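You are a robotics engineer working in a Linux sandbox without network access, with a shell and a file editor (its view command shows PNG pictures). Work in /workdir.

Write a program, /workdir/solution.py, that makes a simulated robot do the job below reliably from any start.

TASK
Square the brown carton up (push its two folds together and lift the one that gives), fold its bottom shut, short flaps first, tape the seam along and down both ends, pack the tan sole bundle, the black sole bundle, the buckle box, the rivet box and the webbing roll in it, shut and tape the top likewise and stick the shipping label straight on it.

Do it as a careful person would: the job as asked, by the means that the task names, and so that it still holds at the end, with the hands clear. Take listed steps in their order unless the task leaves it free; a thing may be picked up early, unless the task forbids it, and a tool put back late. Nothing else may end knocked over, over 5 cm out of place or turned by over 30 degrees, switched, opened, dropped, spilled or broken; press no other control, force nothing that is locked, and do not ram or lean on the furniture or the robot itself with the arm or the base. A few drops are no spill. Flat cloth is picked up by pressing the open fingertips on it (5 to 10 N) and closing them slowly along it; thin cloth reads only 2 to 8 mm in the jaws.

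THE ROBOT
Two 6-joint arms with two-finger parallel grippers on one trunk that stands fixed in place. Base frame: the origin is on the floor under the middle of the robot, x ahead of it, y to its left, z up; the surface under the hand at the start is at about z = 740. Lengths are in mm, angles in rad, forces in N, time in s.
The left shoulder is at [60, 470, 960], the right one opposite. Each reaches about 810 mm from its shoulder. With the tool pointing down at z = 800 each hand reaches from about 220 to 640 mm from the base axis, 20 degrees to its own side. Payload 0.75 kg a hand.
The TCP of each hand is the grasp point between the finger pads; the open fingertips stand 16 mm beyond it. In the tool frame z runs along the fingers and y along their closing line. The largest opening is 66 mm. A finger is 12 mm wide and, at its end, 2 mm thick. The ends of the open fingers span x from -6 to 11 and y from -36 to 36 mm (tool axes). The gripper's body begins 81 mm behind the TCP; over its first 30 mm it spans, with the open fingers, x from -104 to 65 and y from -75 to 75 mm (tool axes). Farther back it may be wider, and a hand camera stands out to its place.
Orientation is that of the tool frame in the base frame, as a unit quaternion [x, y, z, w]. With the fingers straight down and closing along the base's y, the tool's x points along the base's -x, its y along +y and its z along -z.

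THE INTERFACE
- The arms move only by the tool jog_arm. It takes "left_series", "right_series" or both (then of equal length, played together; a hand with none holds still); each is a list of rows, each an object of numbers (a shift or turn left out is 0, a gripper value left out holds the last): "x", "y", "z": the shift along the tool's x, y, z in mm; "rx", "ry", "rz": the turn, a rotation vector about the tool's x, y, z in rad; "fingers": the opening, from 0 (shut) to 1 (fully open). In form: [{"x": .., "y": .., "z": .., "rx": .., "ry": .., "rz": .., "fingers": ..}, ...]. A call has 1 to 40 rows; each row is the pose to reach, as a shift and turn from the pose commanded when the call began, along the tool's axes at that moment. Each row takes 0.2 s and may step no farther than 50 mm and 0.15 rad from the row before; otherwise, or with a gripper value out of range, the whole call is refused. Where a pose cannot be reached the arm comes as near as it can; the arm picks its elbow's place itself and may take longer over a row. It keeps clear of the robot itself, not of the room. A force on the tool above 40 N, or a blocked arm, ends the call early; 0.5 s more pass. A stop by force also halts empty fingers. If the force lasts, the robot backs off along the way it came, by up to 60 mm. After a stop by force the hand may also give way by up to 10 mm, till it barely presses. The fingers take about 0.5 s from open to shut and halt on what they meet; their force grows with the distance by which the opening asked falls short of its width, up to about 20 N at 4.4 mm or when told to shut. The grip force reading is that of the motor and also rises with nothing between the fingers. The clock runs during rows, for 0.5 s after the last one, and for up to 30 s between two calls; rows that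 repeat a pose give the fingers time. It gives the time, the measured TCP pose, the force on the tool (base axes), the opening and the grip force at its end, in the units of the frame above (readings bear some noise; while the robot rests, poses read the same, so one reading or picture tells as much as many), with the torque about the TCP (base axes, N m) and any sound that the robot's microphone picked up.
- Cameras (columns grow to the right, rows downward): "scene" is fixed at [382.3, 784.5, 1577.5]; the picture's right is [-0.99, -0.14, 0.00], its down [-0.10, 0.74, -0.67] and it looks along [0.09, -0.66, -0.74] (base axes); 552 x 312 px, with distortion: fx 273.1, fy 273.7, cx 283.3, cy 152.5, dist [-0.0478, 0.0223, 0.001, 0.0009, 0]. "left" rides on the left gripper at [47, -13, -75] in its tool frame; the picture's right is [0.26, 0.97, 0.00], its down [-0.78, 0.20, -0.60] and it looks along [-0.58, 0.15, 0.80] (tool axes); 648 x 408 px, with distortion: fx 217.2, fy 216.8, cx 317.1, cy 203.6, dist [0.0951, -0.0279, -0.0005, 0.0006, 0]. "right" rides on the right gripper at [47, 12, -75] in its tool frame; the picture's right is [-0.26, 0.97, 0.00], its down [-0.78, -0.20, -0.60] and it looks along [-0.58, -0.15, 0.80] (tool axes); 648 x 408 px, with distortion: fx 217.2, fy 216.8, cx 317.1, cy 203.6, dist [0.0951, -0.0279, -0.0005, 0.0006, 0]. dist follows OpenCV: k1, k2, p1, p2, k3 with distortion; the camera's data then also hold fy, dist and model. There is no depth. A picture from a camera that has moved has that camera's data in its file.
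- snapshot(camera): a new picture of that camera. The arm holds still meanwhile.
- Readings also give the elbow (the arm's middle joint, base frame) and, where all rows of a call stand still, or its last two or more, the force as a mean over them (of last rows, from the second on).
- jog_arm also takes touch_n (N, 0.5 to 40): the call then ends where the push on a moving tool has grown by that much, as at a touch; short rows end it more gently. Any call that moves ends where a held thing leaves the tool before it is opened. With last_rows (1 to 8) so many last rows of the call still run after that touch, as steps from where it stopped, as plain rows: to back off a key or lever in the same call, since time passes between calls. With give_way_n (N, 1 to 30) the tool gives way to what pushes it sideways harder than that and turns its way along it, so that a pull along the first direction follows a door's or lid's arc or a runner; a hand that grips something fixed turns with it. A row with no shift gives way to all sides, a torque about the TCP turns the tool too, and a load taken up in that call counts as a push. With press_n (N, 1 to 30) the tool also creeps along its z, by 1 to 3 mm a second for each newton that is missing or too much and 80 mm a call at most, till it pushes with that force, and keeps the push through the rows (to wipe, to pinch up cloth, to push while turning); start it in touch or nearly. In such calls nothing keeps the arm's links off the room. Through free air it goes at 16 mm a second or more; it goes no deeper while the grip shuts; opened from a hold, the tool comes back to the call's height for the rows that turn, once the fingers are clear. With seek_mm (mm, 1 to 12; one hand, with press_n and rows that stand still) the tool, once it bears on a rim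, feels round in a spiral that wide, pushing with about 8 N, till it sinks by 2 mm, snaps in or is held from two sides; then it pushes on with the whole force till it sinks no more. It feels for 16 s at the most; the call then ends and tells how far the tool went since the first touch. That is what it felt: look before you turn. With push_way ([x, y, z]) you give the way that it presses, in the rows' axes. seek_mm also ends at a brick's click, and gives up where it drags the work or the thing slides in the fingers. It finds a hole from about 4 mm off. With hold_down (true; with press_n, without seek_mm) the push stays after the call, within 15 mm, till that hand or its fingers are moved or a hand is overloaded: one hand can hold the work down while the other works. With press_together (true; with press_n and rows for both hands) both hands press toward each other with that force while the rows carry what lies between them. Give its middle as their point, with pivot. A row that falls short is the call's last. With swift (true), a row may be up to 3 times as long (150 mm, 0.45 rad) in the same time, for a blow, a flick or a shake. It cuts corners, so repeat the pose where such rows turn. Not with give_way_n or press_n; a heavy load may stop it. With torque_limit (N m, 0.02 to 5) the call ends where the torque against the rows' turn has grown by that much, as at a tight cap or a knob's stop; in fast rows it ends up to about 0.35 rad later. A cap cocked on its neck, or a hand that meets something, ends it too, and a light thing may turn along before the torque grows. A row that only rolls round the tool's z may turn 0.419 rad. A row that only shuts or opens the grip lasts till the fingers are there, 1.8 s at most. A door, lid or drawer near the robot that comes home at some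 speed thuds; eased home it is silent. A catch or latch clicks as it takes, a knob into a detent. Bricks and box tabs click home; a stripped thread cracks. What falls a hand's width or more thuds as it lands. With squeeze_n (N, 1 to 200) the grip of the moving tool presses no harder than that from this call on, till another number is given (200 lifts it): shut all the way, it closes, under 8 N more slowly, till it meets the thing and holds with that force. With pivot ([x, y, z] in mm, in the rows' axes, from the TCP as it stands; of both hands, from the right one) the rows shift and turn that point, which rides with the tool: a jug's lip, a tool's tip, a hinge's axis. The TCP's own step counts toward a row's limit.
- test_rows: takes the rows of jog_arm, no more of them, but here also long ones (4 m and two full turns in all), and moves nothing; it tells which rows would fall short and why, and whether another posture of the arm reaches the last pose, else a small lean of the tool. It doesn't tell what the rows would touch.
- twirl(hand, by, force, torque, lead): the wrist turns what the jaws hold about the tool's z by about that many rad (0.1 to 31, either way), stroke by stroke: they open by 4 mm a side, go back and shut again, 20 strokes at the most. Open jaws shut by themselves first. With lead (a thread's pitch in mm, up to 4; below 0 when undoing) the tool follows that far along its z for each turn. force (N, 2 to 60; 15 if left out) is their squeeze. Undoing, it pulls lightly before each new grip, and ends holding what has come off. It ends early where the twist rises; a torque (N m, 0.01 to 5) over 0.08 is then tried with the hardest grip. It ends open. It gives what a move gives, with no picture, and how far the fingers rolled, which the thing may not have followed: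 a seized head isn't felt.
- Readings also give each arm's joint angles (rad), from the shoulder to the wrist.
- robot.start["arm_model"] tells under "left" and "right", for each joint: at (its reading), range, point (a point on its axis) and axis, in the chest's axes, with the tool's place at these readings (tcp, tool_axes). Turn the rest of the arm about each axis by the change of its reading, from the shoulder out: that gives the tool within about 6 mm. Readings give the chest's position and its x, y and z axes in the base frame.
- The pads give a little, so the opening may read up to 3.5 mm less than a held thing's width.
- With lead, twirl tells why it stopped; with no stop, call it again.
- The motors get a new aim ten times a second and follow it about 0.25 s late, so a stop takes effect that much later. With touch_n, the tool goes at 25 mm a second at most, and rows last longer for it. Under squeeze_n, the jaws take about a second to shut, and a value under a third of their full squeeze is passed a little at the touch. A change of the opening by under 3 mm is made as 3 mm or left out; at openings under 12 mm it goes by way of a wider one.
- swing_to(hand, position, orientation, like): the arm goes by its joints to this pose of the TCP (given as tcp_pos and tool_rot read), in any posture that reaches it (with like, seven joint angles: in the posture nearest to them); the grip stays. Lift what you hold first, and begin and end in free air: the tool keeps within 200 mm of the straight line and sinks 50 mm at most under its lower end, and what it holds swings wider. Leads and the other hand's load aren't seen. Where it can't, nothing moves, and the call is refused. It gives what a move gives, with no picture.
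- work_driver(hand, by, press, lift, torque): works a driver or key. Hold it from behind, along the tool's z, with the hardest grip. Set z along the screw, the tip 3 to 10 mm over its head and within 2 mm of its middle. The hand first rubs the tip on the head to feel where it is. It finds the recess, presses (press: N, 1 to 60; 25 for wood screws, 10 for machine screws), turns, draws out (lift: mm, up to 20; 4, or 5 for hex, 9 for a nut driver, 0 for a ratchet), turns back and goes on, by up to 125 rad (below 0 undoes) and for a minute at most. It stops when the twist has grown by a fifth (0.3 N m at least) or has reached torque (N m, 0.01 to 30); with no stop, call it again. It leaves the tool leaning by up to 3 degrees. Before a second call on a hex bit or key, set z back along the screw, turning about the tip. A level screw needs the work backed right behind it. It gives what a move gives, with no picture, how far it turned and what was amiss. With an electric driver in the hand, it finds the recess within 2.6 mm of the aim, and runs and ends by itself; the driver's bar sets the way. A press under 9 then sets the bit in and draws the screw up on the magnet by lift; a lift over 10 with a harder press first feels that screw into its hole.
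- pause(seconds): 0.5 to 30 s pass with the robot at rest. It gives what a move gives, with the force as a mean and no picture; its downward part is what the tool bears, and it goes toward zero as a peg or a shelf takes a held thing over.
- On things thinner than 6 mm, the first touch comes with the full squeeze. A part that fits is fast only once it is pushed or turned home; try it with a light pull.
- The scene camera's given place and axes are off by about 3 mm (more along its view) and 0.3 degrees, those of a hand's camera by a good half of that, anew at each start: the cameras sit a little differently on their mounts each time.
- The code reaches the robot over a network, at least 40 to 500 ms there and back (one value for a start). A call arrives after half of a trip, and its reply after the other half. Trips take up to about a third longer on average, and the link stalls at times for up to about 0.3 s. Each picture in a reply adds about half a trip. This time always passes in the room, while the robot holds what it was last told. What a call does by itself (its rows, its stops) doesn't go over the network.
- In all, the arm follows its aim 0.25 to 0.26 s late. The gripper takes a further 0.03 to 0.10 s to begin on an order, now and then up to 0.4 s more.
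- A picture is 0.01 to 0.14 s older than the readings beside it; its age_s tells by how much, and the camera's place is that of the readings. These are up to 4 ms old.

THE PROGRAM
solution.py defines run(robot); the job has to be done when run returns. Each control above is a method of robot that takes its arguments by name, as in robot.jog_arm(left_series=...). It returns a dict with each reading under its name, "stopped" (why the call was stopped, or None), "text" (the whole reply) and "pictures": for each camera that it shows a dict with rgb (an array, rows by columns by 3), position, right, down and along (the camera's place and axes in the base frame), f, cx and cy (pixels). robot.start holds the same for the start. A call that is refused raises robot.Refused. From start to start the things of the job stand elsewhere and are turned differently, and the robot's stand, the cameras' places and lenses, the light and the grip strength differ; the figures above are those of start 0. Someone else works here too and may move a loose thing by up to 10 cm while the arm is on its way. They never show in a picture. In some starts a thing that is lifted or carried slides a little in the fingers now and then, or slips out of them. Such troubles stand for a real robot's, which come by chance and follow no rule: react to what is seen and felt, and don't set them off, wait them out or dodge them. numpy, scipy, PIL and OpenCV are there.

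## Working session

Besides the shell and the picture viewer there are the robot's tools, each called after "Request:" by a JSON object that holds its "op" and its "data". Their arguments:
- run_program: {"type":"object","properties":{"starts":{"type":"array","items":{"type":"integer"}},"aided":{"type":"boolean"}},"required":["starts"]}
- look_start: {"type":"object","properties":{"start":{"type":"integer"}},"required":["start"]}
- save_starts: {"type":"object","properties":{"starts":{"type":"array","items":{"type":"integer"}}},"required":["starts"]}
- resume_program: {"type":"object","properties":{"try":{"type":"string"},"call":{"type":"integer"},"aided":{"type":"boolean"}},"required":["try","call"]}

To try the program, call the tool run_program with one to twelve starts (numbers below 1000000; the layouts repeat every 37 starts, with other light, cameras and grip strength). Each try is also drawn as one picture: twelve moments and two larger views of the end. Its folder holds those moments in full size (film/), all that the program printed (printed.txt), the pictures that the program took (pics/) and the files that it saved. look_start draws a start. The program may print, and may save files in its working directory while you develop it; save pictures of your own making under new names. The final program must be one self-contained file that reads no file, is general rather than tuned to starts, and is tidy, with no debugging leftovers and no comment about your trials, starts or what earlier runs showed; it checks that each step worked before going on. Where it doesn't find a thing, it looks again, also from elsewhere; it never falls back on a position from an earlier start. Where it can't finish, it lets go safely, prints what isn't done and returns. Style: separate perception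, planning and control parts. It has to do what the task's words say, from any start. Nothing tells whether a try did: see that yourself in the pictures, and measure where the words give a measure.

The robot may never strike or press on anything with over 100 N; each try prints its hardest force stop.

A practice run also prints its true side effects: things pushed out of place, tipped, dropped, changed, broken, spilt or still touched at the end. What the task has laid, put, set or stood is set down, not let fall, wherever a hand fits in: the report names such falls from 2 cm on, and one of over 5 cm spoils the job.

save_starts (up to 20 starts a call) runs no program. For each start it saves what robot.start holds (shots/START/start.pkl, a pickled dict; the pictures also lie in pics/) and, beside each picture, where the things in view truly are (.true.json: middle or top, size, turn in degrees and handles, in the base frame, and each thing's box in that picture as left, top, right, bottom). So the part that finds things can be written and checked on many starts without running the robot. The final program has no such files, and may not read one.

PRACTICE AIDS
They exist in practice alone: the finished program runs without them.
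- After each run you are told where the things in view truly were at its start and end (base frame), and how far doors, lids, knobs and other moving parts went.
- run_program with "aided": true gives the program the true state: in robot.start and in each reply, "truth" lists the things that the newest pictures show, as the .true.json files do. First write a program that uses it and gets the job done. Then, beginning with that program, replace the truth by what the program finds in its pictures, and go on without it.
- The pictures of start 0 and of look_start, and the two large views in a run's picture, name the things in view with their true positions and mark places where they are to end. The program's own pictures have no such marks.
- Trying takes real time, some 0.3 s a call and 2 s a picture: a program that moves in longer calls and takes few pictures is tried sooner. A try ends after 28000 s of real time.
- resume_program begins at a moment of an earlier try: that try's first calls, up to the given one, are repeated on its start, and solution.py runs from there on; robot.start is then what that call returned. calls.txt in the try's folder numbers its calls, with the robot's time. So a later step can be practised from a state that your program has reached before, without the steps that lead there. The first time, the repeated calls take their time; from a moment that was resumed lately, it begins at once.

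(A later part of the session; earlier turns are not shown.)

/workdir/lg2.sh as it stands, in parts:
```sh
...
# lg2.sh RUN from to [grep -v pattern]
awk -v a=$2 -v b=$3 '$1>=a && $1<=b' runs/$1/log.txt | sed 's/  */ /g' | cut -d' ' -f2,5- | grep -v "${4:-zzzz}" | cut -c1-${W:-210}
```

```bash
cd /workdir; cat src/plan.py
```

```text
# ======================================================================
# Planning: clearances and hand poses
# ======================================================================

def skin(solid, spacing):
    """Points on the edges and diagonals of a convex solid."""
    pairs = [(a, b) for a in range(len(solid)) for b in range(a)]
    return np.concatenate([np.linspace(solid[a], solid[b], int(np.linalg.norm(solid[a] - solid[b]) / spacing) + 2)
                           for a, b in pairs])


FINGER_SKIN = thinned(skin(finger_solids(np.eye(4), 0)[0], 4.0), 5.0)
BODY_SKIN = thinned(np.concatenate([skin(solid, 9.0) for solid in hand_solids(np.eye(4), 0)[2:]]), 10.0)


def hand_points(T, width, tips=0.0):
    """Points all over a hand, leaving out the last `tips` mm of the fingers."""
    finger = FINGER_SKIN[FINGER_SKIN[:, 2] <= TIP - tips] + vec(0, width / 2, 0)
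    return place(T, np.concatenate([finger, finger * vec(1, -1, 1), BODY_SKIN]))


def gap(points, boxes, enough=60.0):
    """The least distance from some points to some boxes, up to `enough`; below zero inside."""
    low, high, least = points.min(axis=0) - enough, points.max(axis=0) + enough, enough
    for box in boxes:
        if np.all(box.max(axis=0) > low) and np.all(box.min(axis=0) < high):
            edges = box[[4, 2, 1]] - box[0]
            size = np.sqrt((edges ** 2).sum(axis=1))
            beyond = np.abs((edges / size[:, None]) @ (points - box.mean(axis=0)).T) - size[:, None] / 2
            least = min(least, (np.sqrt((np.maximum(beyond, 0) ** 2).sum(axis=0)) + np.minimum(beyond.max(axis=0), 0)).min())
    return least


def hand_boxes(T, width):
    """Boxes that enclose a hand."""
    return hand_solids(T, width)[2:] + [block(T, (-12, -width / 2 - 10, -15), (16, width / 2 + 10, TIP)),
                                        block(T, (-16, -width / 2 - 28, -80), (30, width / 2 + 28, -15))]


def ease(side, poses, obstacles, width, tips=0.0, beat=0.0):
    """How comfortably an arm takes these poses in turn: 1 with room to spare, below 0 not at all.

    `obstacles` is a list of boxes, or one such list for each pose.  The search ends once it cannot beat `beat`."""
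    least, q = 1.0, None
    for T in poses:
        found = inverse(side, T)
        if not found:
            return -np.inf
        q = found[0] if q is None else q + wrap(found[0] - q, 2 * np.pi)
        stretch = np.linalg.norm(T[:3, 3] - HAND * T[:3, 2] - shoulder(side))
        least = min(least, (REACH - stretch) / 20, joint_margin(q) / 0.25 - 0.2, q[4] / 0.25 - 0.3)
    for k, T in enumerate(poses):
        if least > beat:
            boxes = obstacles[k] if obstacles and isinstance(obstacles[0], list) else obstacles
            least = min(least, gap(hand_points(T, width, tips), boxes, 12) / 12)
    return least


def best_of(side, options, poses_of, obstacles, width, tips=0.0):
    """The first option whose poses are comfortable, or else the most comfortable one, and its comfort."""
    best, most = None, 0.0
    for option in options:
        comfort = ease(side, poses_of(option), obstacles, width, tips, most)
        if comfort > most:
            best, most = option, comfort
        if most >= 1:
            break
    return best, most


def choose(side, options, poses_of, obstacles, width, tips=0.0, what='do that'):
    best, _ = best_of(side, options, poses_of, obstacles, width, tips)
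    expect(best is not None, f'the {side} hand has no room to {what}')
    return best


def choose_hand(options, poses_of, obstacles, width, what):
    """The hand that is more comfortable with one of its options, and that option."""
    found = {side: best_of(side, options[side], poses_of, obstacles, width) for side in options}
    side = max(found, key=lambda side: found[side][1])
    expect(found[side][0] is not None, f'neither hand has room to {what}')
    return side, found[side][0]


def best_pair(shares, poses_of, obstacles, widths, tips=0.0):
    """An option for each hand such that they also keep clear of each other, and their comfort.

    Each of `shares` gives both hands a list of options; `obstacles` is a list of boxes for each pose."""
    best, most = None, 0.0
    for options, first in ((options, first) for options in shares for first in SIDE):
        one, comfort = best_of(first, options[first], poses_of, obstacles, widths[first], tips)
        if comfort > most:
            both = [boxes + hand_boxes(T, widths[first] + 16) for boxes, T in zip(obstacles, poses_of(one))]
            two, other = best_of(OTHER[first], options[OTHER[first]], poses_of, both, widths[OTHER[first]], tips)
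            if min(comfort, other) > most:
                best, most = {first: one, OTHER[first]: two}, min(comfort, other)
        if most >= 0.9:
            break
    return best, most


def choose_both(shares, poses_of, obstacles, widths, tips=0.0, what='do that'):
    best, _ = best_pair(shares, poses_of, obstacles, widths, tips)
    expect(best is not None, f'the hands have no room to {what}')
    return best


FOREARM_SKIN = thinned(skin(block(np.eye(4), (-32, -48, 0), (32, 48, FOREARM + 30)), 20.0), 25.0)


def home(side):
    """A pose high above the hand's own board, out of the other one's way."""
    return tool((330, 380 * SIDE[side], 1050), (0.1, 0, -1), (-1, 0, 0))


def straight(side, q, T):
    """Joint angles that take the hand straight from q to a pose, or None."""
    start, way = forward(side, q), [q]
    count = int(np.linalg.norm(T[:3, 3] - start[:3, 3]) / 15) + 1
    for k in range(1, count + 1):
        after = nearest_posture(side, between(start, T, k / count), way[-1])
        if after is None or joint_margin(after) < 0.05 or np.abs(after - way[-1]).max() > 0.4:
            return None
        way.append(after)
    return way


# Straight ways out of a tight place: back along the fingers, up, and towards the shoulder.
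EXITS = ((0, 0, 0), (0, 45, 0), (45, 0, 0), (0, 100, 0), (100, 0, 0), (50, 100, 0), (0, 70, 70), (0, 170, 0), (0, 170, 90),
         (0, 20, 110), (0, 260, 60))


def route(side, start, end, shapes, obstacles, resting, room=24.0, swerves=(0,)):
    """Joint angles along a clear way between two postures: a straight way out, and the rest.

    `shapes` are the points that ride with the tool at the start and at the end; a detour leads past the pose `resting`."""
    def clearance(q, shape):
        _, fore, _, hand = chain(side, q)
        return min(gap(place(hand, shape), obstacles, room), gap(place(fore, FOREARM_SKIN), obstacles, room))

    def exits(q, shape):
        T, least = forward(side, q), min(clearance(q, shape), 12) - 3
        inward = unit((shoulder(side) - T[:3, 3]) * (1, 1, 0))
        ways = [straight(side, q, shift(*(place(rz(swerve), inward) * near + vec(0, 0, up))) @ T @ shift(z=-back))
                for back, up, near in EXITS for swerve in (swerves if near else (0,))]
        ways = [(way, clearance(way[-1], either)) for way in ways if way and all(clearance(q, shape) >= least for q in way[::2])]
        return [(way, margin) for way, margin in ways if margin >= least]

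    def sweep(a, b):
        return np.abs(a - b) @ vec(450, 450, 400, 150, 220, 90)

    def clear(a, b, at_a, at_b):
        length = sweep(a, b)
        shares = np.linspace(0, 1, int(length / 25) + 2)
        return all(clearance(a + (b - a) * s, either) >= min(room, at_a + 0.1 * s * length, at_b + 0.1 * (1 - s) * length) - 3
                   for s in shares[np.argsort(np.arange(len(shares)) % 4, kind='stable')])

    def cost(plan):
        out, via, back, at_a, at_b = plan
        stops = [start, out[-1], *via, back[-1], end]
        return sum(map(sweep, stops, stops[1:])) + 25 * (2 * room - at_a - at_b)

    if clearance(end, shapes[1]) < 0:
        raise Trouble(f'the {side} hand has no room at {np.round(forward(side, end)[:3, 3])}')
    either = thinned(np.concatenate(shapes), 12.0)
    vias = [[]] + [inverse(side, T)[:1] for T in (resting, shift(-40, -SIDE[side] * 130, 90) @ resting)]
    outs, backs, tried = exits(start, shapes[0]), exits(end, shapes[1]), {}
    plans = [(out, via, back, at_a, at_b) for out, at_a in outs for back, at_b in backs for via in vias]
    for out, via, back, at_a, at_b in sorted(plans, key=cost):
        stops, margins = [out[-1], *via, back[-1]], [at_a, *[room] * len(via), at_b]
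        for leg in zip(stops, stops[1:], margins, margins[1:]):
            key = np.r_[leg[0], leg[1]].tobytes()
            tried[key] = tried[key] if key in tried else clear(*leg)
            if not tried[key]:
                break
        else:
            across = [q for a, b in zip(stops, stops[1:]) for q in np.linspace(a, b, int(sweep(a, b) / 15) + 2)[1:]]
            return out, out[-1:] + across + back[-2::-1]
    if len(swerves) == 1:
        return route(side, start, end, shapes, obstacles, resting, 16.0, (0, 45, -45, 90, -90))
    raise Trouble(f'the {side} hand finds no clear way to {np.round(forward(side, end)[:3, 3])}')


def leaning(side, x, y, z, tilt, towards, yaw):
    """A pose of the left hand, or its mirror image for the right one; at yaw 0 the camera is on the robot's side."""
    s = SIDE[side]
    return tool((x, s * y, z), (sin(tilt) * cos(towards), s * sin(tilt) * sin(towards), -cos(tilt)), (-cos(yaw), -s * sin(yaw), 0))


def lookout(side, target, distance, elevation, azimuth, obstacles, load=()):
    """A pose whose camera sees a target over the fingers from about that way; the azimuth is mirrored for the right hand."""
    s = SIDE[side]
    sight = inv(tool((47, -13 * s, -75), (-0.32, 0.08 * s, 1), (1, 0, 0), 0))
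    options = [tool(target + distance * way, -way, -vec(cos(roll), s * sin(roll), 0), 0) @ sight
               for up, aside in ((0, 0), (0, 20), (0, -20), (12, 0), (12, 40), (-12, 20), (12, -40), (25, 60), (-25, 60))
               for way in [vec(cos(elevation + up) * cos(azimuth + aside), s * cos(elevation + up) * sin(azimuth + aside),
                               sin(elevation + up))]
               for roll in (0, 45, -45, 90, -90, 135, -135)]
    options = [T for T in options if not load or gap(place(T, np.concatenate([skin(box, 30.0) for box in load])), obstacles) > 25]
    return choose(side, options, lambda T: [T, T @ shift(z=25)], obstacles, 66, what='look from')


DOWN = tool((0, 0, 0), (0, 0, -1), (-1, 0, 0))


def pointings(tilts):
    """Ways to point the fingers down, the more upright ones first, as poses with the fingertips at the origin."""
    return [rz(towards) @ ry(-tilt) @ rz(roll) @ DOWN
            for tilt in tilts for towards in range(0, 360, 30) for roll in range(0, 360, 45)]


def touching(pointing, point, normal, off=0.0, finger=0.0):
    """A pointing, moved so that the fingertip at the tool's y = `finger` stands `off` before a point of a surface.

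    The normal points into the surface."""
    corners = place(pointing, [(x, finger + y, TIP) for x in (-6, 11) for y in ((0, 2 * np.sign(finger)) if finger else (-2, 2))])
    depth = corners @ normal
    leading = np.average(corners, axis=0, weights=np.exp(depth / 2))
    return shift(*(point - leading - normal * (depth.max() - leading @ normal + off))) @ pointing


def pressing(carton, name, angle, pointing, way=1, along=0.0, radius=60.0, off=0.0, width=0.0):
    """A hand that pushes on a flap's outer face (way 1) or inner face (-1), and the direction of that push.

    A shut hand pushes with its fingertips, an open one straddles the flap and pushes with one pad."""
    F, T = carton.crease(name) @ ry(angle), rz(carton.yaw) @ pointing
    normal, point = way * F[:3, 0], place(F, (-way * CARD / 2, along, radius))
    if not width:
        return touching(T, point, normal, off), normal
    sign = way * np.sign(T[:3, 1] @ carton.crease(name)[:3, 0])
    T, facing = touching(T, point, normal, 0, -sign * width / 2), sign * T[:3, 1]
    past_edge = (place(T, (0, -sign * width / 2, TIP)) - point - (FLAP - radius) * F[:3, 2]) @ facing
    return shift(*(-facing * max(past_edge, 0) - normal * off)) @ T, normal


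def astride(tilts=(30, 45, 15), rolls=(0, 15, -15, 30, -30)):
    """Pointings that close across the seam and lean along it."""
    return [rx(roll) @ ry(way * tilt) @ tool((0, 0, 0), (0, 0, -1), (camera, 0, 0))
            for roll in rolls for tilt in tilts for way in (1, -1) for camera in (1, -1)]


DIAGONAL = np.degrees(np.arctan2(WIDTH + 2 * CARD, LENGTH + 2 * CARD))


def straddle(side, shear, tilt, camera, swivel, off=0.0):
    """An open hand with a pad on either side of an upright corner, in a frame whose x runs along the carton's diagonal."""
    corner = (LENGTH / 2 + CARD + WIDTH / 2 * cos(shear), WIDTH / 2 + CARD, 0)
    wall = 2 * (DIAGONAL + swivel)
    return (rz(90 + 90 * SIDE[side] - DIAGONAL) @ shift(*np.negative(corner)) @ rz(DIAGONAL + swivel)
            @ shift(33 * sin(wall) - off - max(11 * camera * sin(tilt), -6 * camera * sin(tilt)), 33 * cos(wall))
            @ ry(tilt) @ tool((0, 0, 0), (1, 0, 0), (0, 0, camera)))


def flipping(carton, stage, option, off=0.0):
    """A hand on its corner while the carton's diagonal has a pose and the carton is rolled about it."""
    (diagonal, roll), (side, way, camera, tilts, swivel) = stage, option
    return diagonal @ rx(way * roll) @ straddle(side, carton.shear, np.interp(roll, (0, 180), tilts), camera, swivel, off)


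def plan_flip(bench, carton, goal):
    """The stages of turning the carton over, an option for each hand, and their comfort."""
    start = carton.rim @ shift(z=-63) @ rz(DIAGONAL)
    end = level(goal.x, goal.y, goal.yaw - DIAGONAL, TABLE_Z + 63 + CARD / 2)
    high = [level(*A[:2, 3], heading(A), 935) for A in (start, end)]
    stages = ([(between(start, high[0], share, 0), 0) for share in (0, 0.5)]
              + [(between(*high, k ** 2 / 36, 0), 30 * k) for k in range(7)]
              + [(between(high[1], end, share, 0), 180) for share in (0.25, 0.5, 1)])
    body = [place(inv(start), plate) for plate in carton.solids()]
    shares = [{side: [(side, way, camera, tilts, swivel) for swivel in (0, -8, 8) for camera in (1, -1)
                      for tilts in ((25, -35), (15, -40), (35, -40), (35, -30))] for side in SIDE} for way in (1, -1)]
    obstacles = [bench.obstacles('carton') + [place(A @ rx(roll), plate) for plate in body] * (roll % 180 == 0)
                 for A, roll in stages]
    return stages, *best_pair(shares, lambda option: [flipping(carton, stage, option, 18) for stage in stages], obstacles,
                              dict.fromkeys(SIDE, 66))


def hook(side, point, tilt, swivel=0.0, lean=0.0, width=66.0):
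    """In the carton's frame: the hand whose outer finger lays its pad's edge against the fold on that side."""
    s = SIDE[side]
    T = rx(-s * lean) @ rz(s * swivel) @ tool((0, 0, 0), (0, -s * sin(tilt), -cos(tilt)), (-1, 0, 0))
    return shift(*point) @ T @ shift(y=-s * width / 2)


def edge_hook(side, flat, turn, along, lean, off=0.0):
    """A hook on one of the flat carton's edges: a fold at turn 0, the flaps' ends at 90."""
< truncated lines 288-310 >
            @ hook('right', (0, 0, 0), np.interp(shear, (96, 134), (20, 35))))


def towards_end(carton, name, end):
    """The sign of the way along a flap's crease that leads to the named wall."""
    return np.sign(place(inv(carton.crease(name)), carton.crease(end)[:3, 3])[1])


def flap_grips(carton, name, end, along, radius, tilts):
    """Poses, in a long flap's own frame, that pinch it towards one end and lean that way."""
    way = towards_end(carton, name, end)
    return [tool((0, way * along, radius), (0, -way * sin(tilt), -cos(tilt)), (0, way * camera, 0))
            for tilt in tilts for camera in (1, -1)]


def on_flap(carton, name, grip, angle=None):
    """The hand's pose for a grip on a flap that stands at an angle, or as it is."""
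    return carton.crease(name) @ ry(carton.flaps[name] if angle is None else angle) @ grip


def wedge(carton, across, tilt, camera, height):
    """An open hand in the gap between the short flaps, closing along the seam."""
    return carton.rim @ shift(0, across, height) @ rx(-tilt) @ tool((0, 0, 0), (0, 0, -1), (0, camera, 0))


LONG_FLAP = {'left': 'back', 'right': 'front'}

# A flap springs back by about 30 degrees.  Let go anywhere else than near its rest, it would shove the carton away.
FOLDS = {'left': ((70.0, 46.0), (46.0, 46.0)), 'right': ((63.0, 36.0), (42.0, 18.0))}


def long_flap_grip(bench, way, side, angle):
    """A grip for carrying the carton along a way with a long flap at an angle, and its comfort.

    With the grip come the angles to which the flap can be rolled in the end and at which it is let go."""
    carton, goal, name = bench.carton, way[-1], LONG_FLAP[side]
    folded = goal.changed(dict.fromkeys(LONG, 37.0)).solids((name, *SHORT))

    def poses(option):
        grip, furthest, letting_go = option
        return ([on_flap(carton, name, grip) @ shift(z=-55)]
                + [on_flap(carton, name, grip, passed) for passed in np.linspace(carton.flaps[name], angle, 4)]
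                + [on_flap(stage, name, grip, angle) for stage in way]
                + [on_flap(goal, name, grip, passed) for passed in np.linspace(min(angle, letting_go), furthest, 9)]
                + [on_flap(goal, name, grip, letting_go) @ shift(z=-40)])

    for fold in FOLDS[side]:
        options = [(grip, *fold) for grip in flap_grips(carton, name, side, 76, 46, (55, 50, 45, 60, 40, 35))
                   if gap(hand_points(on_flap(goal, name, grip, fold[0]), 2), folded) > 1]
        option, comfort = best_of(side, options, poses, bench.obstacles('carton'), 30)
        if comfort > 0.15:
            break
    return option, comfort


def plan_long_flaps(bench, way):
    """How to fold the long flaps and carry the carton by them along a way.

    Gives the hand that begins, both grips, the flaps' angles while carrying, and how the other hand holds the short flaps."""
    carton = bench.carton

    def plan(first):
        angles = {'left': max(48, carton.flaps['back']), 'right': 60 if first == 'right' else max(15, carton.flaps['front'])}
        found = {side: long_flap_grip(bench, way, side, angles[side]) for side in SIDE}
        grips, comfort = {side: found[side][0] for side in SIDE}, min(found[side][1] for side in SIDE)
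        if not comfort or carton.flaps[LONG_FLAP[first]] > 25:
            return (first, grips, angles, None), 2 * comfort
        boxes = (bench.obstacles(*SHORT) + carton.changed({LONG_FLAP[first]: 45}).solids(SHORT)
                 + hand_boxes(on_flap(carton, LONG_FLAP[first], grips[first][0], 45), 0))
        wedging, room = best_of(OTHER[first], [(SIDE[first] * across, tilt, camera) for tilt in (0, 7, 14, 21)
                                               for across in (12, 0, 24, -12, -24) for camera in (1, -1)],
                                lambda option: [wedge(carton, *option, height) for height in (-12, 40, 70)], boxes, 56)
        return (first, grips, angles, wedging), min(comfort, room)

    best, comfort = max(map(plan, SIDE), key=lambda found: found[1])
    expect(comfort > 0, 'the hands have no room to fold the long flaps')
    return best


def carried(start, goal, share):
    """The carton part of the way to another place, turning about its middle."""
    x, y, _ = start.middle + share * (goal.middle - start.middle)
    return start.placed(x, y, start.yaw + share * wrap(goal.yaw - start.yaw))


def sliding_way(bench, goal):
    """Stages of the flat carton on its way to a place, and whether its right end has to be lifted over the things beside it."""
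    def room(stage, side):
        outline = skin(block(stage.frame @ shift(y=-WIDTH / 2), (*np.divide(FLAT_SIZE, -2), 0), (*np.divide(FLAT_SIZE, 2), 0)), 15.0)
        return gap(outline, [board_solid(side, bench.boards[side], (-60, 60))])

    def centred(stage):
        asides = (0, 4, -4, 8, -8, 12, -12, 18, -18)
        return max((stage.changed(y=stage.y + aside) for aside in asides), key=lambda there: min(8, *(room(there, side) for side in SIDE)))

    def kept_right(stage):
        return stage if room(stage, 'left') > 8 else kept_right(stage.changed(y=stage.y - 4))

    direct = [carried(bench.carton, goal, share) for share in np.linspace(0, 1, 9)[1:-1]]
    way = list(map(centred, direct))
    lifted = min(room(stage, side) for stage in way for side in SIDE) < -6
    return [bench.carton, *(map(kept_right, direct) if lifted else way), goal], lifted


def free_place(bench, carton, spot, room=8.0, least_x=0.0):
    """The carton as near to a spot (x, y, yaw) as the table's edge and the other things allow."""
    others = [board_solid(side, T, (-60, 60)) for side, T in bench.boards.items()] + bench.things(*bench.packed)
    shape = np.concatenate([skin(plate, 25.0) for plate in carton.placed(0, 0, spot[2]).solids()])
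    shape = thinned(shape[shape[:, 2] < LABEL_Z], 10.0)
    least_x = max(least_x, bench.edge[0, 3] + (110 if isinstance(carton, Tube) else 66))
    spots = sorted(patch(spot, 130, 5.0).reshape(-1, 2), key=lambda place: np.hypot(*(place - spot[:2])))
    for least in (room, room - 4, room - 8):
        for x, y in spots:
            if x > least_x and gap(shape + (x, y, 0), others) > least:
                return carton.placed(x, y, spot[2])
    raise Trouble('there is no room for the carton on the table')


def hook_room(bench, flat):
    """How much room the things on the boards leave for the hooks at both folds of the flat carton."""
    hooks = opening_stage(flat.frame, flat.shear, (2, 8.5), 0, 0)[:2]
    return min(gap(hand_points(T, 66), bench.things()) for T in hooks)


def opening_place(bench, flat):
    """Where the flat carton is to be shifted next on its way to a place where it can be opened and taken up."""
    if abs(flat.yaw) > 25:
        return free_place(bench, flat, (400, flat.middle[1], np.sign(flat.yaw) * max(12, abs(flat.yaw) - 60)), 2)
    middle = np.mean([T[1, 3] for T in bench.boards.values()])
    return max((free_place(bench, flat, (455, middle + aside, 0), 2) for aside in range(-45, 20, 8)),
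               key=lambda there: min(hook_room(bench, there), 16) - abs(there.middle[1] - flat.middle[1]) / 50)


def folding_place(bench, carton):
    """A place where one of the hands reaches well over the carton's middle."""
    there = free_place(bench, carton, (380, -45, 88))
    return there if there.y < -15 else free_place(bench, carton, (380, 45, 88))


def taping_place(bench, carton):
    """A place where the left hand can take the gun along the whole seam, and has room to take it up beside the carton."""
    y = np.clip(bench.boards['left'][1, 3] - 325, -40, -18)
    return free_place(bench, carton.changed(dict.fromkeys(WALLS, 60.0)), (385, y, 46 + y / 10), least_x=378)


ROLLER = 12.0
GUN_GRIP = tool((-172, 33, -12), (sin(35), 0, -cos(35)), (1, 0, 0))


def lifting_way(bench, name, lying, grip):
    """The hand's way up with a thing.

    Lying flat in the air the gun would twist in the fingers, so it is raised on its nose and then carried upright."""
    if name != 'gun':
        return [shift(z=48) @ lying @ grip]

    upright = level(420, bench.carton.y + 310, 45, 900) @ gun_at(0, 0, 0) @ grip

    def way(turn, about):
        raised = [lying @ shift(184 * cos(pitch) - 172 - pitch / 2, 33, -29) @ shift(-about) @ rz(turn * min(1, pitch / 21))
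                  @ shift(about) @ ry(pitch) @ shift(-12, -33, 29) @ grip for pitch in range(0, 57, 7)]
        return raised + [frame(between(raised[-1], upright, 0.25)[:3, :3], raised[-1][:3, 3] + (-20, 15, 100)), upright]

    gun = place(inv(grip), np.concatenate([skin(box, 15.0) for box in boxes_of('gun', np.eye(4))]))
    others = bench.things('gun') + bench.carton.solids()
    ways = [way(turn, about) for turn in (20, 35, 0, -6, 50) for about in (60, 0, 120, 184)]
    return choose('left', [way for way in ways if min(gap(place(T, gun), others) for T in way[2:]) > 5],
                  lambda way: way[1:], others, 22, what='raise the gun')


def gun_at(along, height, lean):
    """In the rim's frame: the gun with its roller there and its handle leaning forward."""
    return shift(along, 0, height) @ ry(lean) @ frame(np.column_stack([(0, 0, -1), (-1, 0, 0), (0, 1, 0)]), 0)


def gun_reaches(carton):
    """Whether the left arm can take the gun to both ends of the seam, the near one without meeting the robot's own stand."""
    ways = [gun_at(*station) for station in ((-150, -43, 0), (108, 14, 60), (134, 6, 77), (126, -36, 77))]
    return (carton.legs or carton.x > 365) and ease('left', [carton.rim @ T @ GUN_GRIP for T in ways], [], 22) > 0.1


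def holding_shut(bench):
    """The open right hand with a fingertip on each long flap, its arm clear of the gun's way up the right end."""
    rim = bench.carton.rim
    passing = [box for station in ((-150, -43, 0), (-120, 12, 2), (-70, 14, 5)) for box in boxes_of('gun', rim @ gun_at(*station))]

    def room(T):
        forearm = place(chain('right', posture('right', T))[1], FOREARM_SKIN)
        return min(gap(forearm, passing, 12), gap(hand_points(T, 66), passing) + 9)

    poses = [rim @ shift(along, 0, 5) @ rz(turn) @ tool((0, 0, 0), (sin(tilt), 0, -cos(tilt)), (1, 0, 0))
             for along in (70, 60, 50) for tilt in (42, 47, 52) for turn in (42, 47, 52)]
    poses = [T for T in poses if ease('right', [shift(z=70) @ T, T], bench.obstacles('carton'), 66) > 0.15]
    expect(poses, 'the right hand has no room to hold the flaps down')
    return max(poses, key=room)


def steadying(carton):
    """Ways for the right hand to lean on the front flap, clear of the seam."""
    return [carton.rim @ tool((-20, -62, 3), (sin(25), sin(35), -cos(42)), (1, 0, 0)) @ rz(turn) for turn in (0, 180, 90, -90)]


GRIP_DEPTH = 13.0

# The soles lie crosswise at the ends and the boxes between them, which leaves room to bend the short flaps well in.
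# Along and across the seam, height above the floor, height of letting go, and rolls of the hand to choose from.
SLOTS = {'tan sole bundle': (61, 0, 0, 0, (16, 19, 13)), 'black sole bundle': (-58, 0, 0, 0, (-16, -19, -13, -10)),
         'buckle box': (0, -34, 0, 6, (0,)), 'rivet box': (0, 42, 0, 8, (0,)), 'webbing roll': (0, -20, 36, 1, (0,))}


def slot(carton, name):
    along, across, height, _, _ = SLOTS[name]
    return level(carton.x, carton.y, carton.yaw, TABLE_Z + 2 * CARD) @ level(along, across, -90, height)


def way_in(carton, name, grip, turn, roll, pitch):
    """The hand's way down into the carton with one of the goods, which it holds with `grip` in that thing's frame."""
    (length, width, _), goal = GOODS[name], slot(carton, name)
    lift = max(SLOTS[name][3], abs(sin(roll)) * width / 2 + abs(sin(pitch)) * length / 2)
    put = shift(z=lift) @ goal @ rx(roll) @ ry(pitch) @ rz(-turn) @ grip
    inward = shift(*(carton.rim[:3, 3] - goal[:3, 3]) * (0.2, 0.2, 0))
    return [inward @ shift(z=140) @ put, inward @ shift(z=55) @ put, shift(z=15) @ put, put]


def attitudes(name):
    """The turns, rolls and pitches with which one of the goods may be set down."""
    length, width, _ = GOODS[name]
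    return [(turn, roll, pitch) for pitch in (0, 12, 22)[:3 if length < 100 else 1] for roll in SLOTS[name][4]
            for turn in ((0, 180) if length > width else range(0, 360, 30))]


def packing_grip(bench, name, carton):
    """How to take one of the goods with room both where it lies and in the carton, and the comfort of that.

    The way is told by how the jaws will cant the thing, and by the grip in the thing's frame."""
    def poses(option):
        attitude, cant, grip = option
        take = bench.places[name] @ cant @ grip
        return [take, shift(z=50) @ take, *way_in(carton, name, grip, *attitude)[2::-1]]

    options = [(attitude, shift(z=20 * abs(sin(cant))) @ rx(cant),
                rz(attitude[0]) @ shift(off_middle, 0, GOODS[name][2] - GRIP_DEPTH) @ ry(-lean) @ DOWN)
               for cant in (0, 9, -9) for off_middle in (0, 10, -10)[:1 if cant else 3] for lean in (0, 7, -7, 15, 22, 29, 36)
               for attitude in attitudes(name)]
    option, comfort = best_of('right', sorted(options, key=lambda option: option[0][2]), poses,
                              bench.obstacles(name, 'carton') + carton.solids(), GOODS[name][1] + 8, 8)
    return option and option[1:], comfort


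def splayed(carton):
    return carton.changed(dict.fromkeys(LONG, -41.0))


def packing_room(bench, carton):
    """The comfort with which the next two goods can be taken up beside the carton and set down in it."""
    waiting = [name for name in GOODS if name in bench.places][:2]
    return min([packing_grip(bench, name, splayed(carton))[1] for name in waiting], default=1)


def packing_place(bench):
    """A place for the carton that leaves room for packing even if it comes to stand a little aside."""
    found = []
    for x in (380, 355, 335, 315):
        nearest = free_place(bench, splayed(Carton(0, 0, 0, legs=False)), (x, -45, 90)).changed(dict.fromkeys(LONG, 0.0))
        places = [nearest.changed(y=nearest.y + aside) for aside in range(-8, 41, 8)]
        rooms = [packing_room(bench, there) for there in places]
        found += [(min(0.4, *rooms[k - 1:k + 2]) + min(0.4, rooms[k]) / 4, places[k]) for k in range(1, len(places) - 1)]
        merit, best = max(found, key=lambda pair: pair[0])
        if merit > 0.42:
            break
    return best


def packing_way(bench, name, grip):
    ways = [way_in(bench.carton, name, grip, *attitude) for attitude in attitudes(name)]
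    return choose('right', ways, lambda way: way[2::-1], bench.obstacles(), GOODS[name][1] + 8, 8, f'put the {name} in')


LABEL_GRIP = shift(13 - LABEL_SIZE[0] / 2) @ rz(-35) @ ry(12) @ tool((0, 0, 0), (1, 0, 0), (0, 1, 0))
LABEL_ACROSS = 41.0


def label_at(carton, along, height, pitch):
    """The hand that holds the label with its gripped end there, in the rim's frame."""
    return carton.rim @ shift(along, LABEL_ACROSS, height) @ ry(pitch) @ shift(LABEL_SIZE[0] / 2) @ LABEL_GRIP
```

```bash
cd /workdir; sed -n 300,500p src/job.py
```

```text
    for start, end in strokes:
        stages = stroke(start, end, np.linspace(0, 1, 5))
        rig.move(**both(stages[:1]), speed=40, push=NO_PUSH)
        rig.move(**both(stages[1:]), speed=60, push={side: force * pose(stages[-1], hands[side])[1] for side in SIDE})
        rig.wait(2.5)
    rig.bench.carton = carton.changed(dict.fromkeys(LONG, rest))
    back = [(bent, stages[0][1]) for bent, _ in stroke(dict.fromkeys(LONG, end), rest, (0.5, 1))]
    rig.move(**both(back, 10), speed=90, push=NO_PUSH)


def fold_short_flap(rig, name):
    """Bend a short flap well in while the other hand steadies the carton by its front flap."""
    bench, carton, holder = rig.bench, rig.bench.carton, OTHER[name]
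    grip = choose(holder, [on_flap(carton, 'front', G) for G in flap_grips(carton, 'front', holder, 60, 50, (35, 50))],
                  lambda T: [T @ shift(z=-55), T], bench.obstacles(), 30, what='hold the front flap')
    near = towards_end(carton, name, 'front')
    arc = [(carton.flaps[name], 55)] + [(angle, np.interp(angle, (25, 90), (55, 32)))
                                        for angle in (15, 30, 50, 70, 90, 110, 128) if angle > min(carton.flaps[name], 80)]

    def pose(option, angle, along, off=0.0):
        tilt, roll = option
        pointing = rx(roll) @ ry(SIDE[name] * tilt) @ tool((0, 0, 0), (0, 0, -1), (0, -1, 0))
        return pressing(carton, name, angle, pointing, 1, near * along, 52, off)

    pointing = choose(name, [(tilt, roll) for tilt in (15, 30, 45) for roll in (18, 12)],
                      lambda option: [pose(option, *stage)[0] for stage in arc],
                      bench.obstacles(name) + hand_boxes(grip, 0), 0, what='fold its short flap')
    make_way(rig, name, grip)
    pinch(rig, holder, grip)
    rig.travel(name, pose(pointing, *arc[0], 20)[0], 0)
    rig.settle(name)
    rig.go(name, [pose(pointing, *stage)[0] for stage in arc[:-3]], speed=60)
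    rig.go(name, [pose(pointing, *stage)[0] for stage in arc[-3:]], speed=60, push={name: 10 * pose(pointing, *arc[-1])[1]})
    rig.wait(2.5)
    rig.go(name, [pose(pointing, *stage)[0] for stage in ((105, 32), (80, 32), (50, 32))], speed=90, push=NO_PUSH)
    release(rig, holder)
    bench.carton = carton.changed({name: 73.0}, shear=88.0)


def fold_long_flaps(rig, goal):
    """Hold the short flaps down, fold the long ones over them, and take the carton by them to another place."""
    bench, carton = rig.bench, rig.bench.carton
    way = [carried(carton, goal, share) for share in (1 / 3, 2 / 3, 1)]
    first, grips, angles, wedging = plan_long_flaps(bench, way)
    second = OTHER[first]

    def rolled(side, angle=None, stage=carton, lift=0.0):
        return shift(z=lift) @ on_flap(stage, LONG_FLAP[side], grips[side][0], angle)

    def roll(side, start, end, stage=carton):
        rig.go(side, [rolled(side, angle, stage) for angle in np.linspace(start, end, int(abs(end - start) / 15) + 2)[1:]], speed=60)

    make_way(rig, second, rolled(first))
    pinch(rig, first, rolled(first))
    if wedging:
        rig.travel(second, wedge(carton, *wedging, 60), 56)
        rig.go(second, wedge(carton, *wedging, 32), free=True)
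        rig.settle(second)
        rig.go(second, wedge(carton, *wedging, -18), speed=40)
        roll(first, carton.flaps[LONG_FLAP[first]], 45)
        rig.go(second, wedge(carton, *wedging, 70), speed=100, fingers=40)
    roll(first, 45, angles[first])
    bench.carton = carton.changed({LONG_FLAP[first]: angles[first], 'left': 85, 'right': 85})
    pinch(rig, second, rolled(second))
    roll(second, carton.flaps[LONG_FLAP[second]], angles[second])
    rig.set_down = {side: rolled(side, angles[side]) for side in SIDE}
    rig.move(**{side: rolled(side, angles[side], lift=10) for side in SIDE}, speed=40,
             push=dict.fromkeys(SIDE, (0, 0, 0.5 if carton.legs else 3.0)))
    rig.move(**{side: [rolled(side, angles[side], stage, 10) for stage in way] for side in SIDE}, speed=100)
    rig.set_down, bench.carton = {}, goal.changed({'front': 37, 'back': 37, 'left': 85, 'right': 85})
    rig.move(**{side: rolled(side, angles[side], goal) for side in SIDE}, speed=40, push=NO_PUSH)
    halfway = max(40, angles[second])
    roll(second, angles[second], halfway, goal)
    for side, angle in ((first, angles[first]), (second, halfway)):
        _, furthest, letting_go = grips[side]
        roll(side, angle, furthest, goal)
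        rig.wait(2)
        roll(side, furthest, letting_go, goal)
        release(rig, side, opening=22, back=40)


def flip(rig, goals, force=8.0):
    """Take the carton between the hands by two opposite corners, roll it half a turn and stand it on its taped bottom."""
    bench, carton = rig.bench, rig.bench.carton
    plans = []
    for goal in goals:
        plans.append((goal, *plan_flip(bench, carton, goal)))
        if plans[-1][-1] > 0.35:
            break
    goal, stages, hands, comfort = max(plans, key=lambda plan: plan[-1])
    expect(comfort > 0, 'the hands have no room to turn the carton over')
    start, end = stages[0][0], stages[-1][0]

    def both(stages, off=0.0):
        return {side: [flipping(carton, stage, hands[side], off) for stage in stages] for side in SIDE}

    def pushes(stage):
        return {side: -SIDE[side] * force * stage[0][:3, 0] + vec(0, 0, 0.6) for side in SIDE}

    approach(rig, {side: poses[0] for side, poses in both(stages[:1], 30).items()}, 66)
    rig.move(**both(stages[:1]), speed=40)
    rig.move(**both(stages[:1]), push=pushes(stages[0]))
    expect(abs((rig.arms['left'].lag - rig.arms['right'].lag) @ start[:3, 0]) < 18, 'the hands have missed the corners')
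    for k in (2, 4, 6, 8):
        rig.set_down = both(stages[k - 1::-1] if k < 6 else stages[k - 1:])
        bench.carton = carton if k < 6 else goal
        rig.move(**both(stages[k - 1:k + 1]), speed=100, push=pushes(stages[k]))
    rig.set_down = both(stages[-1:])
    rig.move(**both([(shift(z=12) @ end, 180)]), speed=80)
    rig.set_down = {}
    rig.move(**both([(shift(z=-2) @ end, 180)]), speed=25)
    rig.move(**both(stages[-1:], 30), speed=60, push=NO_PUSH)


def pick_up(rig, side, name, choose_grip, opening, squeeze):
    bench, arm = rig.bench, rig.arms[side]
    cant, grip = home_in(rig, side, name, choose_grip, opening)
    origin = bench.taken.get(name, bench.places[name])
    (T, *way_up), way_back = ([lying @ cant @ grip, *lifting_way(bench, name, lying @ cant, grip)] for lying in (bench.places[name], origin))
    rig.go(side, shift(z=30) @ T, speed=60, free=True)
    rig.settle(side)
    rig.go(side, T, speed=60, free=True)
    expect(np.linalg.norm(arm.lag) < 9 and arm.force[2] < 14, f'the fingers have landed on the {name}')
    rig.grip(squeeze, **{side: 0})
    expect(17 < arm.width < (27 if name == 'gun' else 62), f'the fingers have missed the {name}')
    arm.carry(name, inv(grip), way_back)
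    bench.taken[name] = origin
    del bench.places[name]
    rig.go(side, way_up, speed=60)


def check_gun(rig):
    """See with the right camera how the gun sits in the left hand."""
    arm = rig.arms['left']
    expect(arm.width > 15, 'the gun has slipped from the fingers')
    for way in ((300, 15, 118), (330, 20, 95)):
        look_from(rig, 'right', place(arm.pose @ arm.held, (-130, 45, 0)), *way)
        seen = gun_in_hand([rig.look('right')], arm.pose @ arm.held)
        if seen is not None:
            if np.any(np.abs((inv(seen) @ arm.pose @ arm.held)[:3, 3]) > (5, 5, 12)):
                arm.held = inv(arm.pose) @ seen
            return
    expect(rig.again, 'the gun has twisted in the fingers')


def put_back(rig, side):
    """Lay the gun, or one of the goods, down where it was first taken from."""
    arm = rig.arms[side]
    T, *way_up = arm.way_up
    rig.travel(side, way_up[-1])
    rig.settle(side)
    rig.go(side, [*way_up[:0:-1], shift(z=8) @ T], speed=60)
    rig.go(side, shift(z=-3) @ T, speed=20)
    rig.bench.places[arm.holds] = rig.bench.taken.pop(arm.holds)
    arm.carry()
    rig.go(side, T, rows=2)
    rig.grip(**{side: min(66, arm.width + 24)})
    rig.go(side, shift(z=50) @ T, speed=80)


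def put_in(rig):
    """Lower what the right hand holds into the carton until it bears on something, and let it go."""
    bench, arm, name = rig.bench, rig.arms['right'], rig.arms['right'].holds
    above, *way, put = packing_way(bench, name, inv(arm.held))
    rig.travel('right', above)
    rig.settle('right')
    confirm(rig, 'right')
    rig.go('right', way[0], speed=100, free=True)
    for T in (between(*way, 0.5), way[1], put):
        rig.go('right', T, speed=40)
        if arm.lag[2] > 8:
            break
    expect(arm.width > 15, f'the {name} has slipped from the fingers')
    arm.carry()
    rig.grip(right=min(66, arm.width + 14))
    rig.go('right', [T @ shift(z=-25), above], free=True)


def is_packed(rig, name):
    """Look into the carton for one of the goods, and note it if it is there."""
    bench = rig.bench
    for way in (None, *FROM_ABOVE[:2]):
        if way:
            look_from(rig, 'right', bench.carton.rim[:3, 3], *way)
        if lies_in(rig.look('right'), bench.carton, name):
            bench.packed[name] = inv(bench.carton.rim) @ slot(bench.carton, name)
            return True
    return False


def hold_down(rig, T, force=17.0):
    """Lean on the carton's top with the right fingertips, so that it does not slide."""
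    rig.set_down = {'right': [shift(z=8) @ T, shift(z=60) @ T]}
    rig.go('right', shift(z=12) @ T, speed=40)
    rig.go('right', T, speed=30)
    rig.go('right', T, push={'right': (0, 0, -force)})


def lift_off(rig, ways=((0, -30, 50),)):
    """Take the right hand off the carton and on by one of some shifts in the rim's frame."""
    T, rig.set_down = rig.arms['right'].goal, {}
```

```bash
cd /workdir; for s in 183 171 179 160 157 166; do echo == $s; grep -n -i "longs\|Trouble" runs/084_start$s/log.txt | sed 's/  */ /g' | cut -c1-260 | head -20; done
```

```text
== 183
57: 191 328s 6.6m longs left [(50, 70.0), (35, 63.0)] (24.0, 7, -1)
188: 434 743s 13.3m TROUBLE the black sole bundle does not stay where it was seen ['pack', 'pick_up', 'home_in']
215: 473 788s 13.9m TROUBLE the black sole bundle does not stay where it was seen ['pack', 'pick_up', 'home_in']
242: 512 834s 14.5m TROUBLE the black sole bundle does not stay where it was seen ['pack', 'pick_up', 'home_in']
338: 700 1124s 19.1m longs left [(55, 70.0), (35, 42.0)] (24.0, 0, -1)
352: 747 1195s 21.1m longs left [(55, 70.0), (35, 42.0)] None
365: 785 1244s 22.4m TROUBLE the long flaps do not stay folded ['fold_shut', 'take_to_taping']
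372: 795 1253s 22.6m longs left [(55, 70.0), (35, 42.0)] None
386: 832 1302s 23.8m longs left [(55, 70.0), (35, 42.0)] None
399: 873 1354s 25.0m TROUBLE the long flaps do not stay folded ['fold_shut', 'take_to_taping']
406: 883 1363s 25.1m longs left [(55, 70.0), (35, 42.0)] None
420: 920 1412s 26.2m longs left [(55, 70.0), (35, 42.0)] None
433: 959 1462s 27.5m TROUBLE the long flaps do not stay folded ['fold_shut', 'take_to_taping']
440: 969 1472s 27.6m longs left [(55, 70.0), (35, 42.0)] None
454:1008 1522s 28.9m longs left [(55, 70.0), (35, 42.0)] None
467:1049 1573s 30.1m TROUBLE the long flaps do not stay folded ['fold_shut', 'take_to_taping']
== 171
62: 189 325s 6.5m longs left [(55, 70.0), (35, 63.0)] (24.0, 14, -1)
248: 559 947s 17.1m longs left [(55, 70.0), (35, 42.0)] (24.0, 0, -1)
262: 604 1016s 19.0m longs left [(55, 70.0), (35, 42.0)] None
275: 645 1068s 20.4m TROUBLE the long flaps do not stay folded ['fold_shut', 'take_to_taping']
282: 655 1077s 20.6m longs left [(55, 70.0), (35, 42.0)] None
296: 694 1126s 21.8m longs left [(55, 70.0), (35, 42.0)] None
309: 733 1176s 23.1m TROUBLE the long flaps do not stay folded ['fold_shut', 'take_to_taping']
316: 743 1185s 23.2m longs left [(55, 70.0), (35, 42.0)] None
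330: 780 1234s 24.4m longs left [(55, 70.0), (35, 42.0)] None
343: 817 1284s 25.6m TROUBLE the long flaps do not stay folded ['fold_shut', 'take_to_taping']
350: 827 1292s 25.7m longs left [(55, 70.0), (35, 42.0)] None
364: 865 1343s 27.0m longs left [(55, 70.0), (35, 42.0)] None
377: 904 1392s 28.3m TROUBLE the long flaps do not stay folded ['fold_shut', 'take_to_taping']
== 179
64: 203 333s 6.6m longs left [(50, 70.0), (35, 63.0)] (24.0, 7, -1)
321: 679 1157s 20.1m longs left [(55, 70.0), (35, 42.0)] (24.0, 0, -1)
335: 724 1227s 22.0m longs left [(55, 70.0), (35, 42.0)] None
348: 762 1276s 23.2m TROUBLE the long flaps do not stay folded ['fold_shut', 'take_to_taping']
355: 772 1285s 23.4m longs left [(55, 70.0), (35, 42.0)] None
369: 813 1337s 24.6m longs left [(35, 46.0), (35, 42.0)] None
382: 850 1385s 25.7m TROUBLE the long flaps do not stay folded ['fold_shut', 'take_to_taping']
389: 860 1394s 25.8m longs left [(55, 70.0), (35, 42.0)] None
403: 899 1444s 27.1m longs left [(55, 70.0), (35, 42.0)] None
416: 939 1495s 28.4m TROUBLE the long flaps do not stay folded ['fold_shut', 'take_to_taping']
423: 949 1504s 28.5m longs left [(35, 46.0), (35, 42.0)] None
437: 988 1554s 29.7m longs left [(55, 70.0), (35, 42.0)] None
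450:1027 1604s 30.9m TROUBLE the long flaps do not stay folded ['fold_shut', 'take_to_taping']
== 160
55: 163 295s 6.2m longs left [(55, 70.0), (35, 63.0)] (24.0, 7, -1)
250: 548 955s 17.1m longs left [(55, 70.0), (35, 42.0)] (24.0, 0, -1)
264: 590 1024s 18.9m longs left [(55, 70.0), (35, 42.0)] None
277: 627 1075s 20.3m TROUBLE the long flaps do not stay folded ['fold_shut', 'take_to_taping']
284: 637 1084s 20.4m longs left [(55, 70.0), (35, 42.0)] None
298: 676 1137s 21.7m longs left [(55, 70.0), (35, 42.0)] None
311: 713 1186s 23.0m TROUBLE the long flaps do not stay folded ['fold_shut', 'take_to_taping']
318: 723 1196s 23.1m longs left [(55, 70.0), (35, 42.0)] None
332: 764 1250s 24.4m longs left [(55, 70.0), (35, 42.0)] None
345: 804 1303s 25.6m TROUBLE the long flaps do not stay folded ['fold_shut', 'take_to_taping']
352: 814 1312s 25.7m longs left [(55, 70.0), (35, 42.0)] None
366: 853 1365s 27.0m longs left [(55, 70.0), (35, 42.0)] None
379: 892 1417s 28.3m TROUBLE the long flaps do not stay folded ['fold_shut', 'take_to_taping']
== 157
54: 173 288s 5.9m longs right [(55, 70.0), (40, 63.0)] (-0.0, 0, -1)
252: 578 939s 16.7m longs right [(55, 70.0), (50, 63.0)] (-24.0, 7, 1)
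259: 605 977s 17.6m TROUBLE the left hand has missed the flap ['fold_shut', 'take_to_taping', 'fold_long_flaps', 'pinch']
267: 616 991s 18.0m longs right [(60, 70.0), (50, 63.0)] (-12.0, 7, -1)
== 166
53: 166 354s 6.7m TROUBLE the right short flap has sprung back ['fold_shut']
100: 286 604s 10.0m longs right [(50, 70.0), (45, 63.0)] (-12.0, 7, -1)
147: 395 829s 13.9m TROUBLE the roller does not get over the edge ['tape_seam', 'run', 'up']
159: 414 873s 14.7m longs left [(55, 70.0), (45, 63.0)] None
338: 780 1630s 26.2m longs left [(50, 70.0), (35, 63.0)] (24.0, 7, -1)
385: 882 1840s 30.7m TROUBLE the roller does not get over the edge ['tape_seam', 'run', 'up']
```

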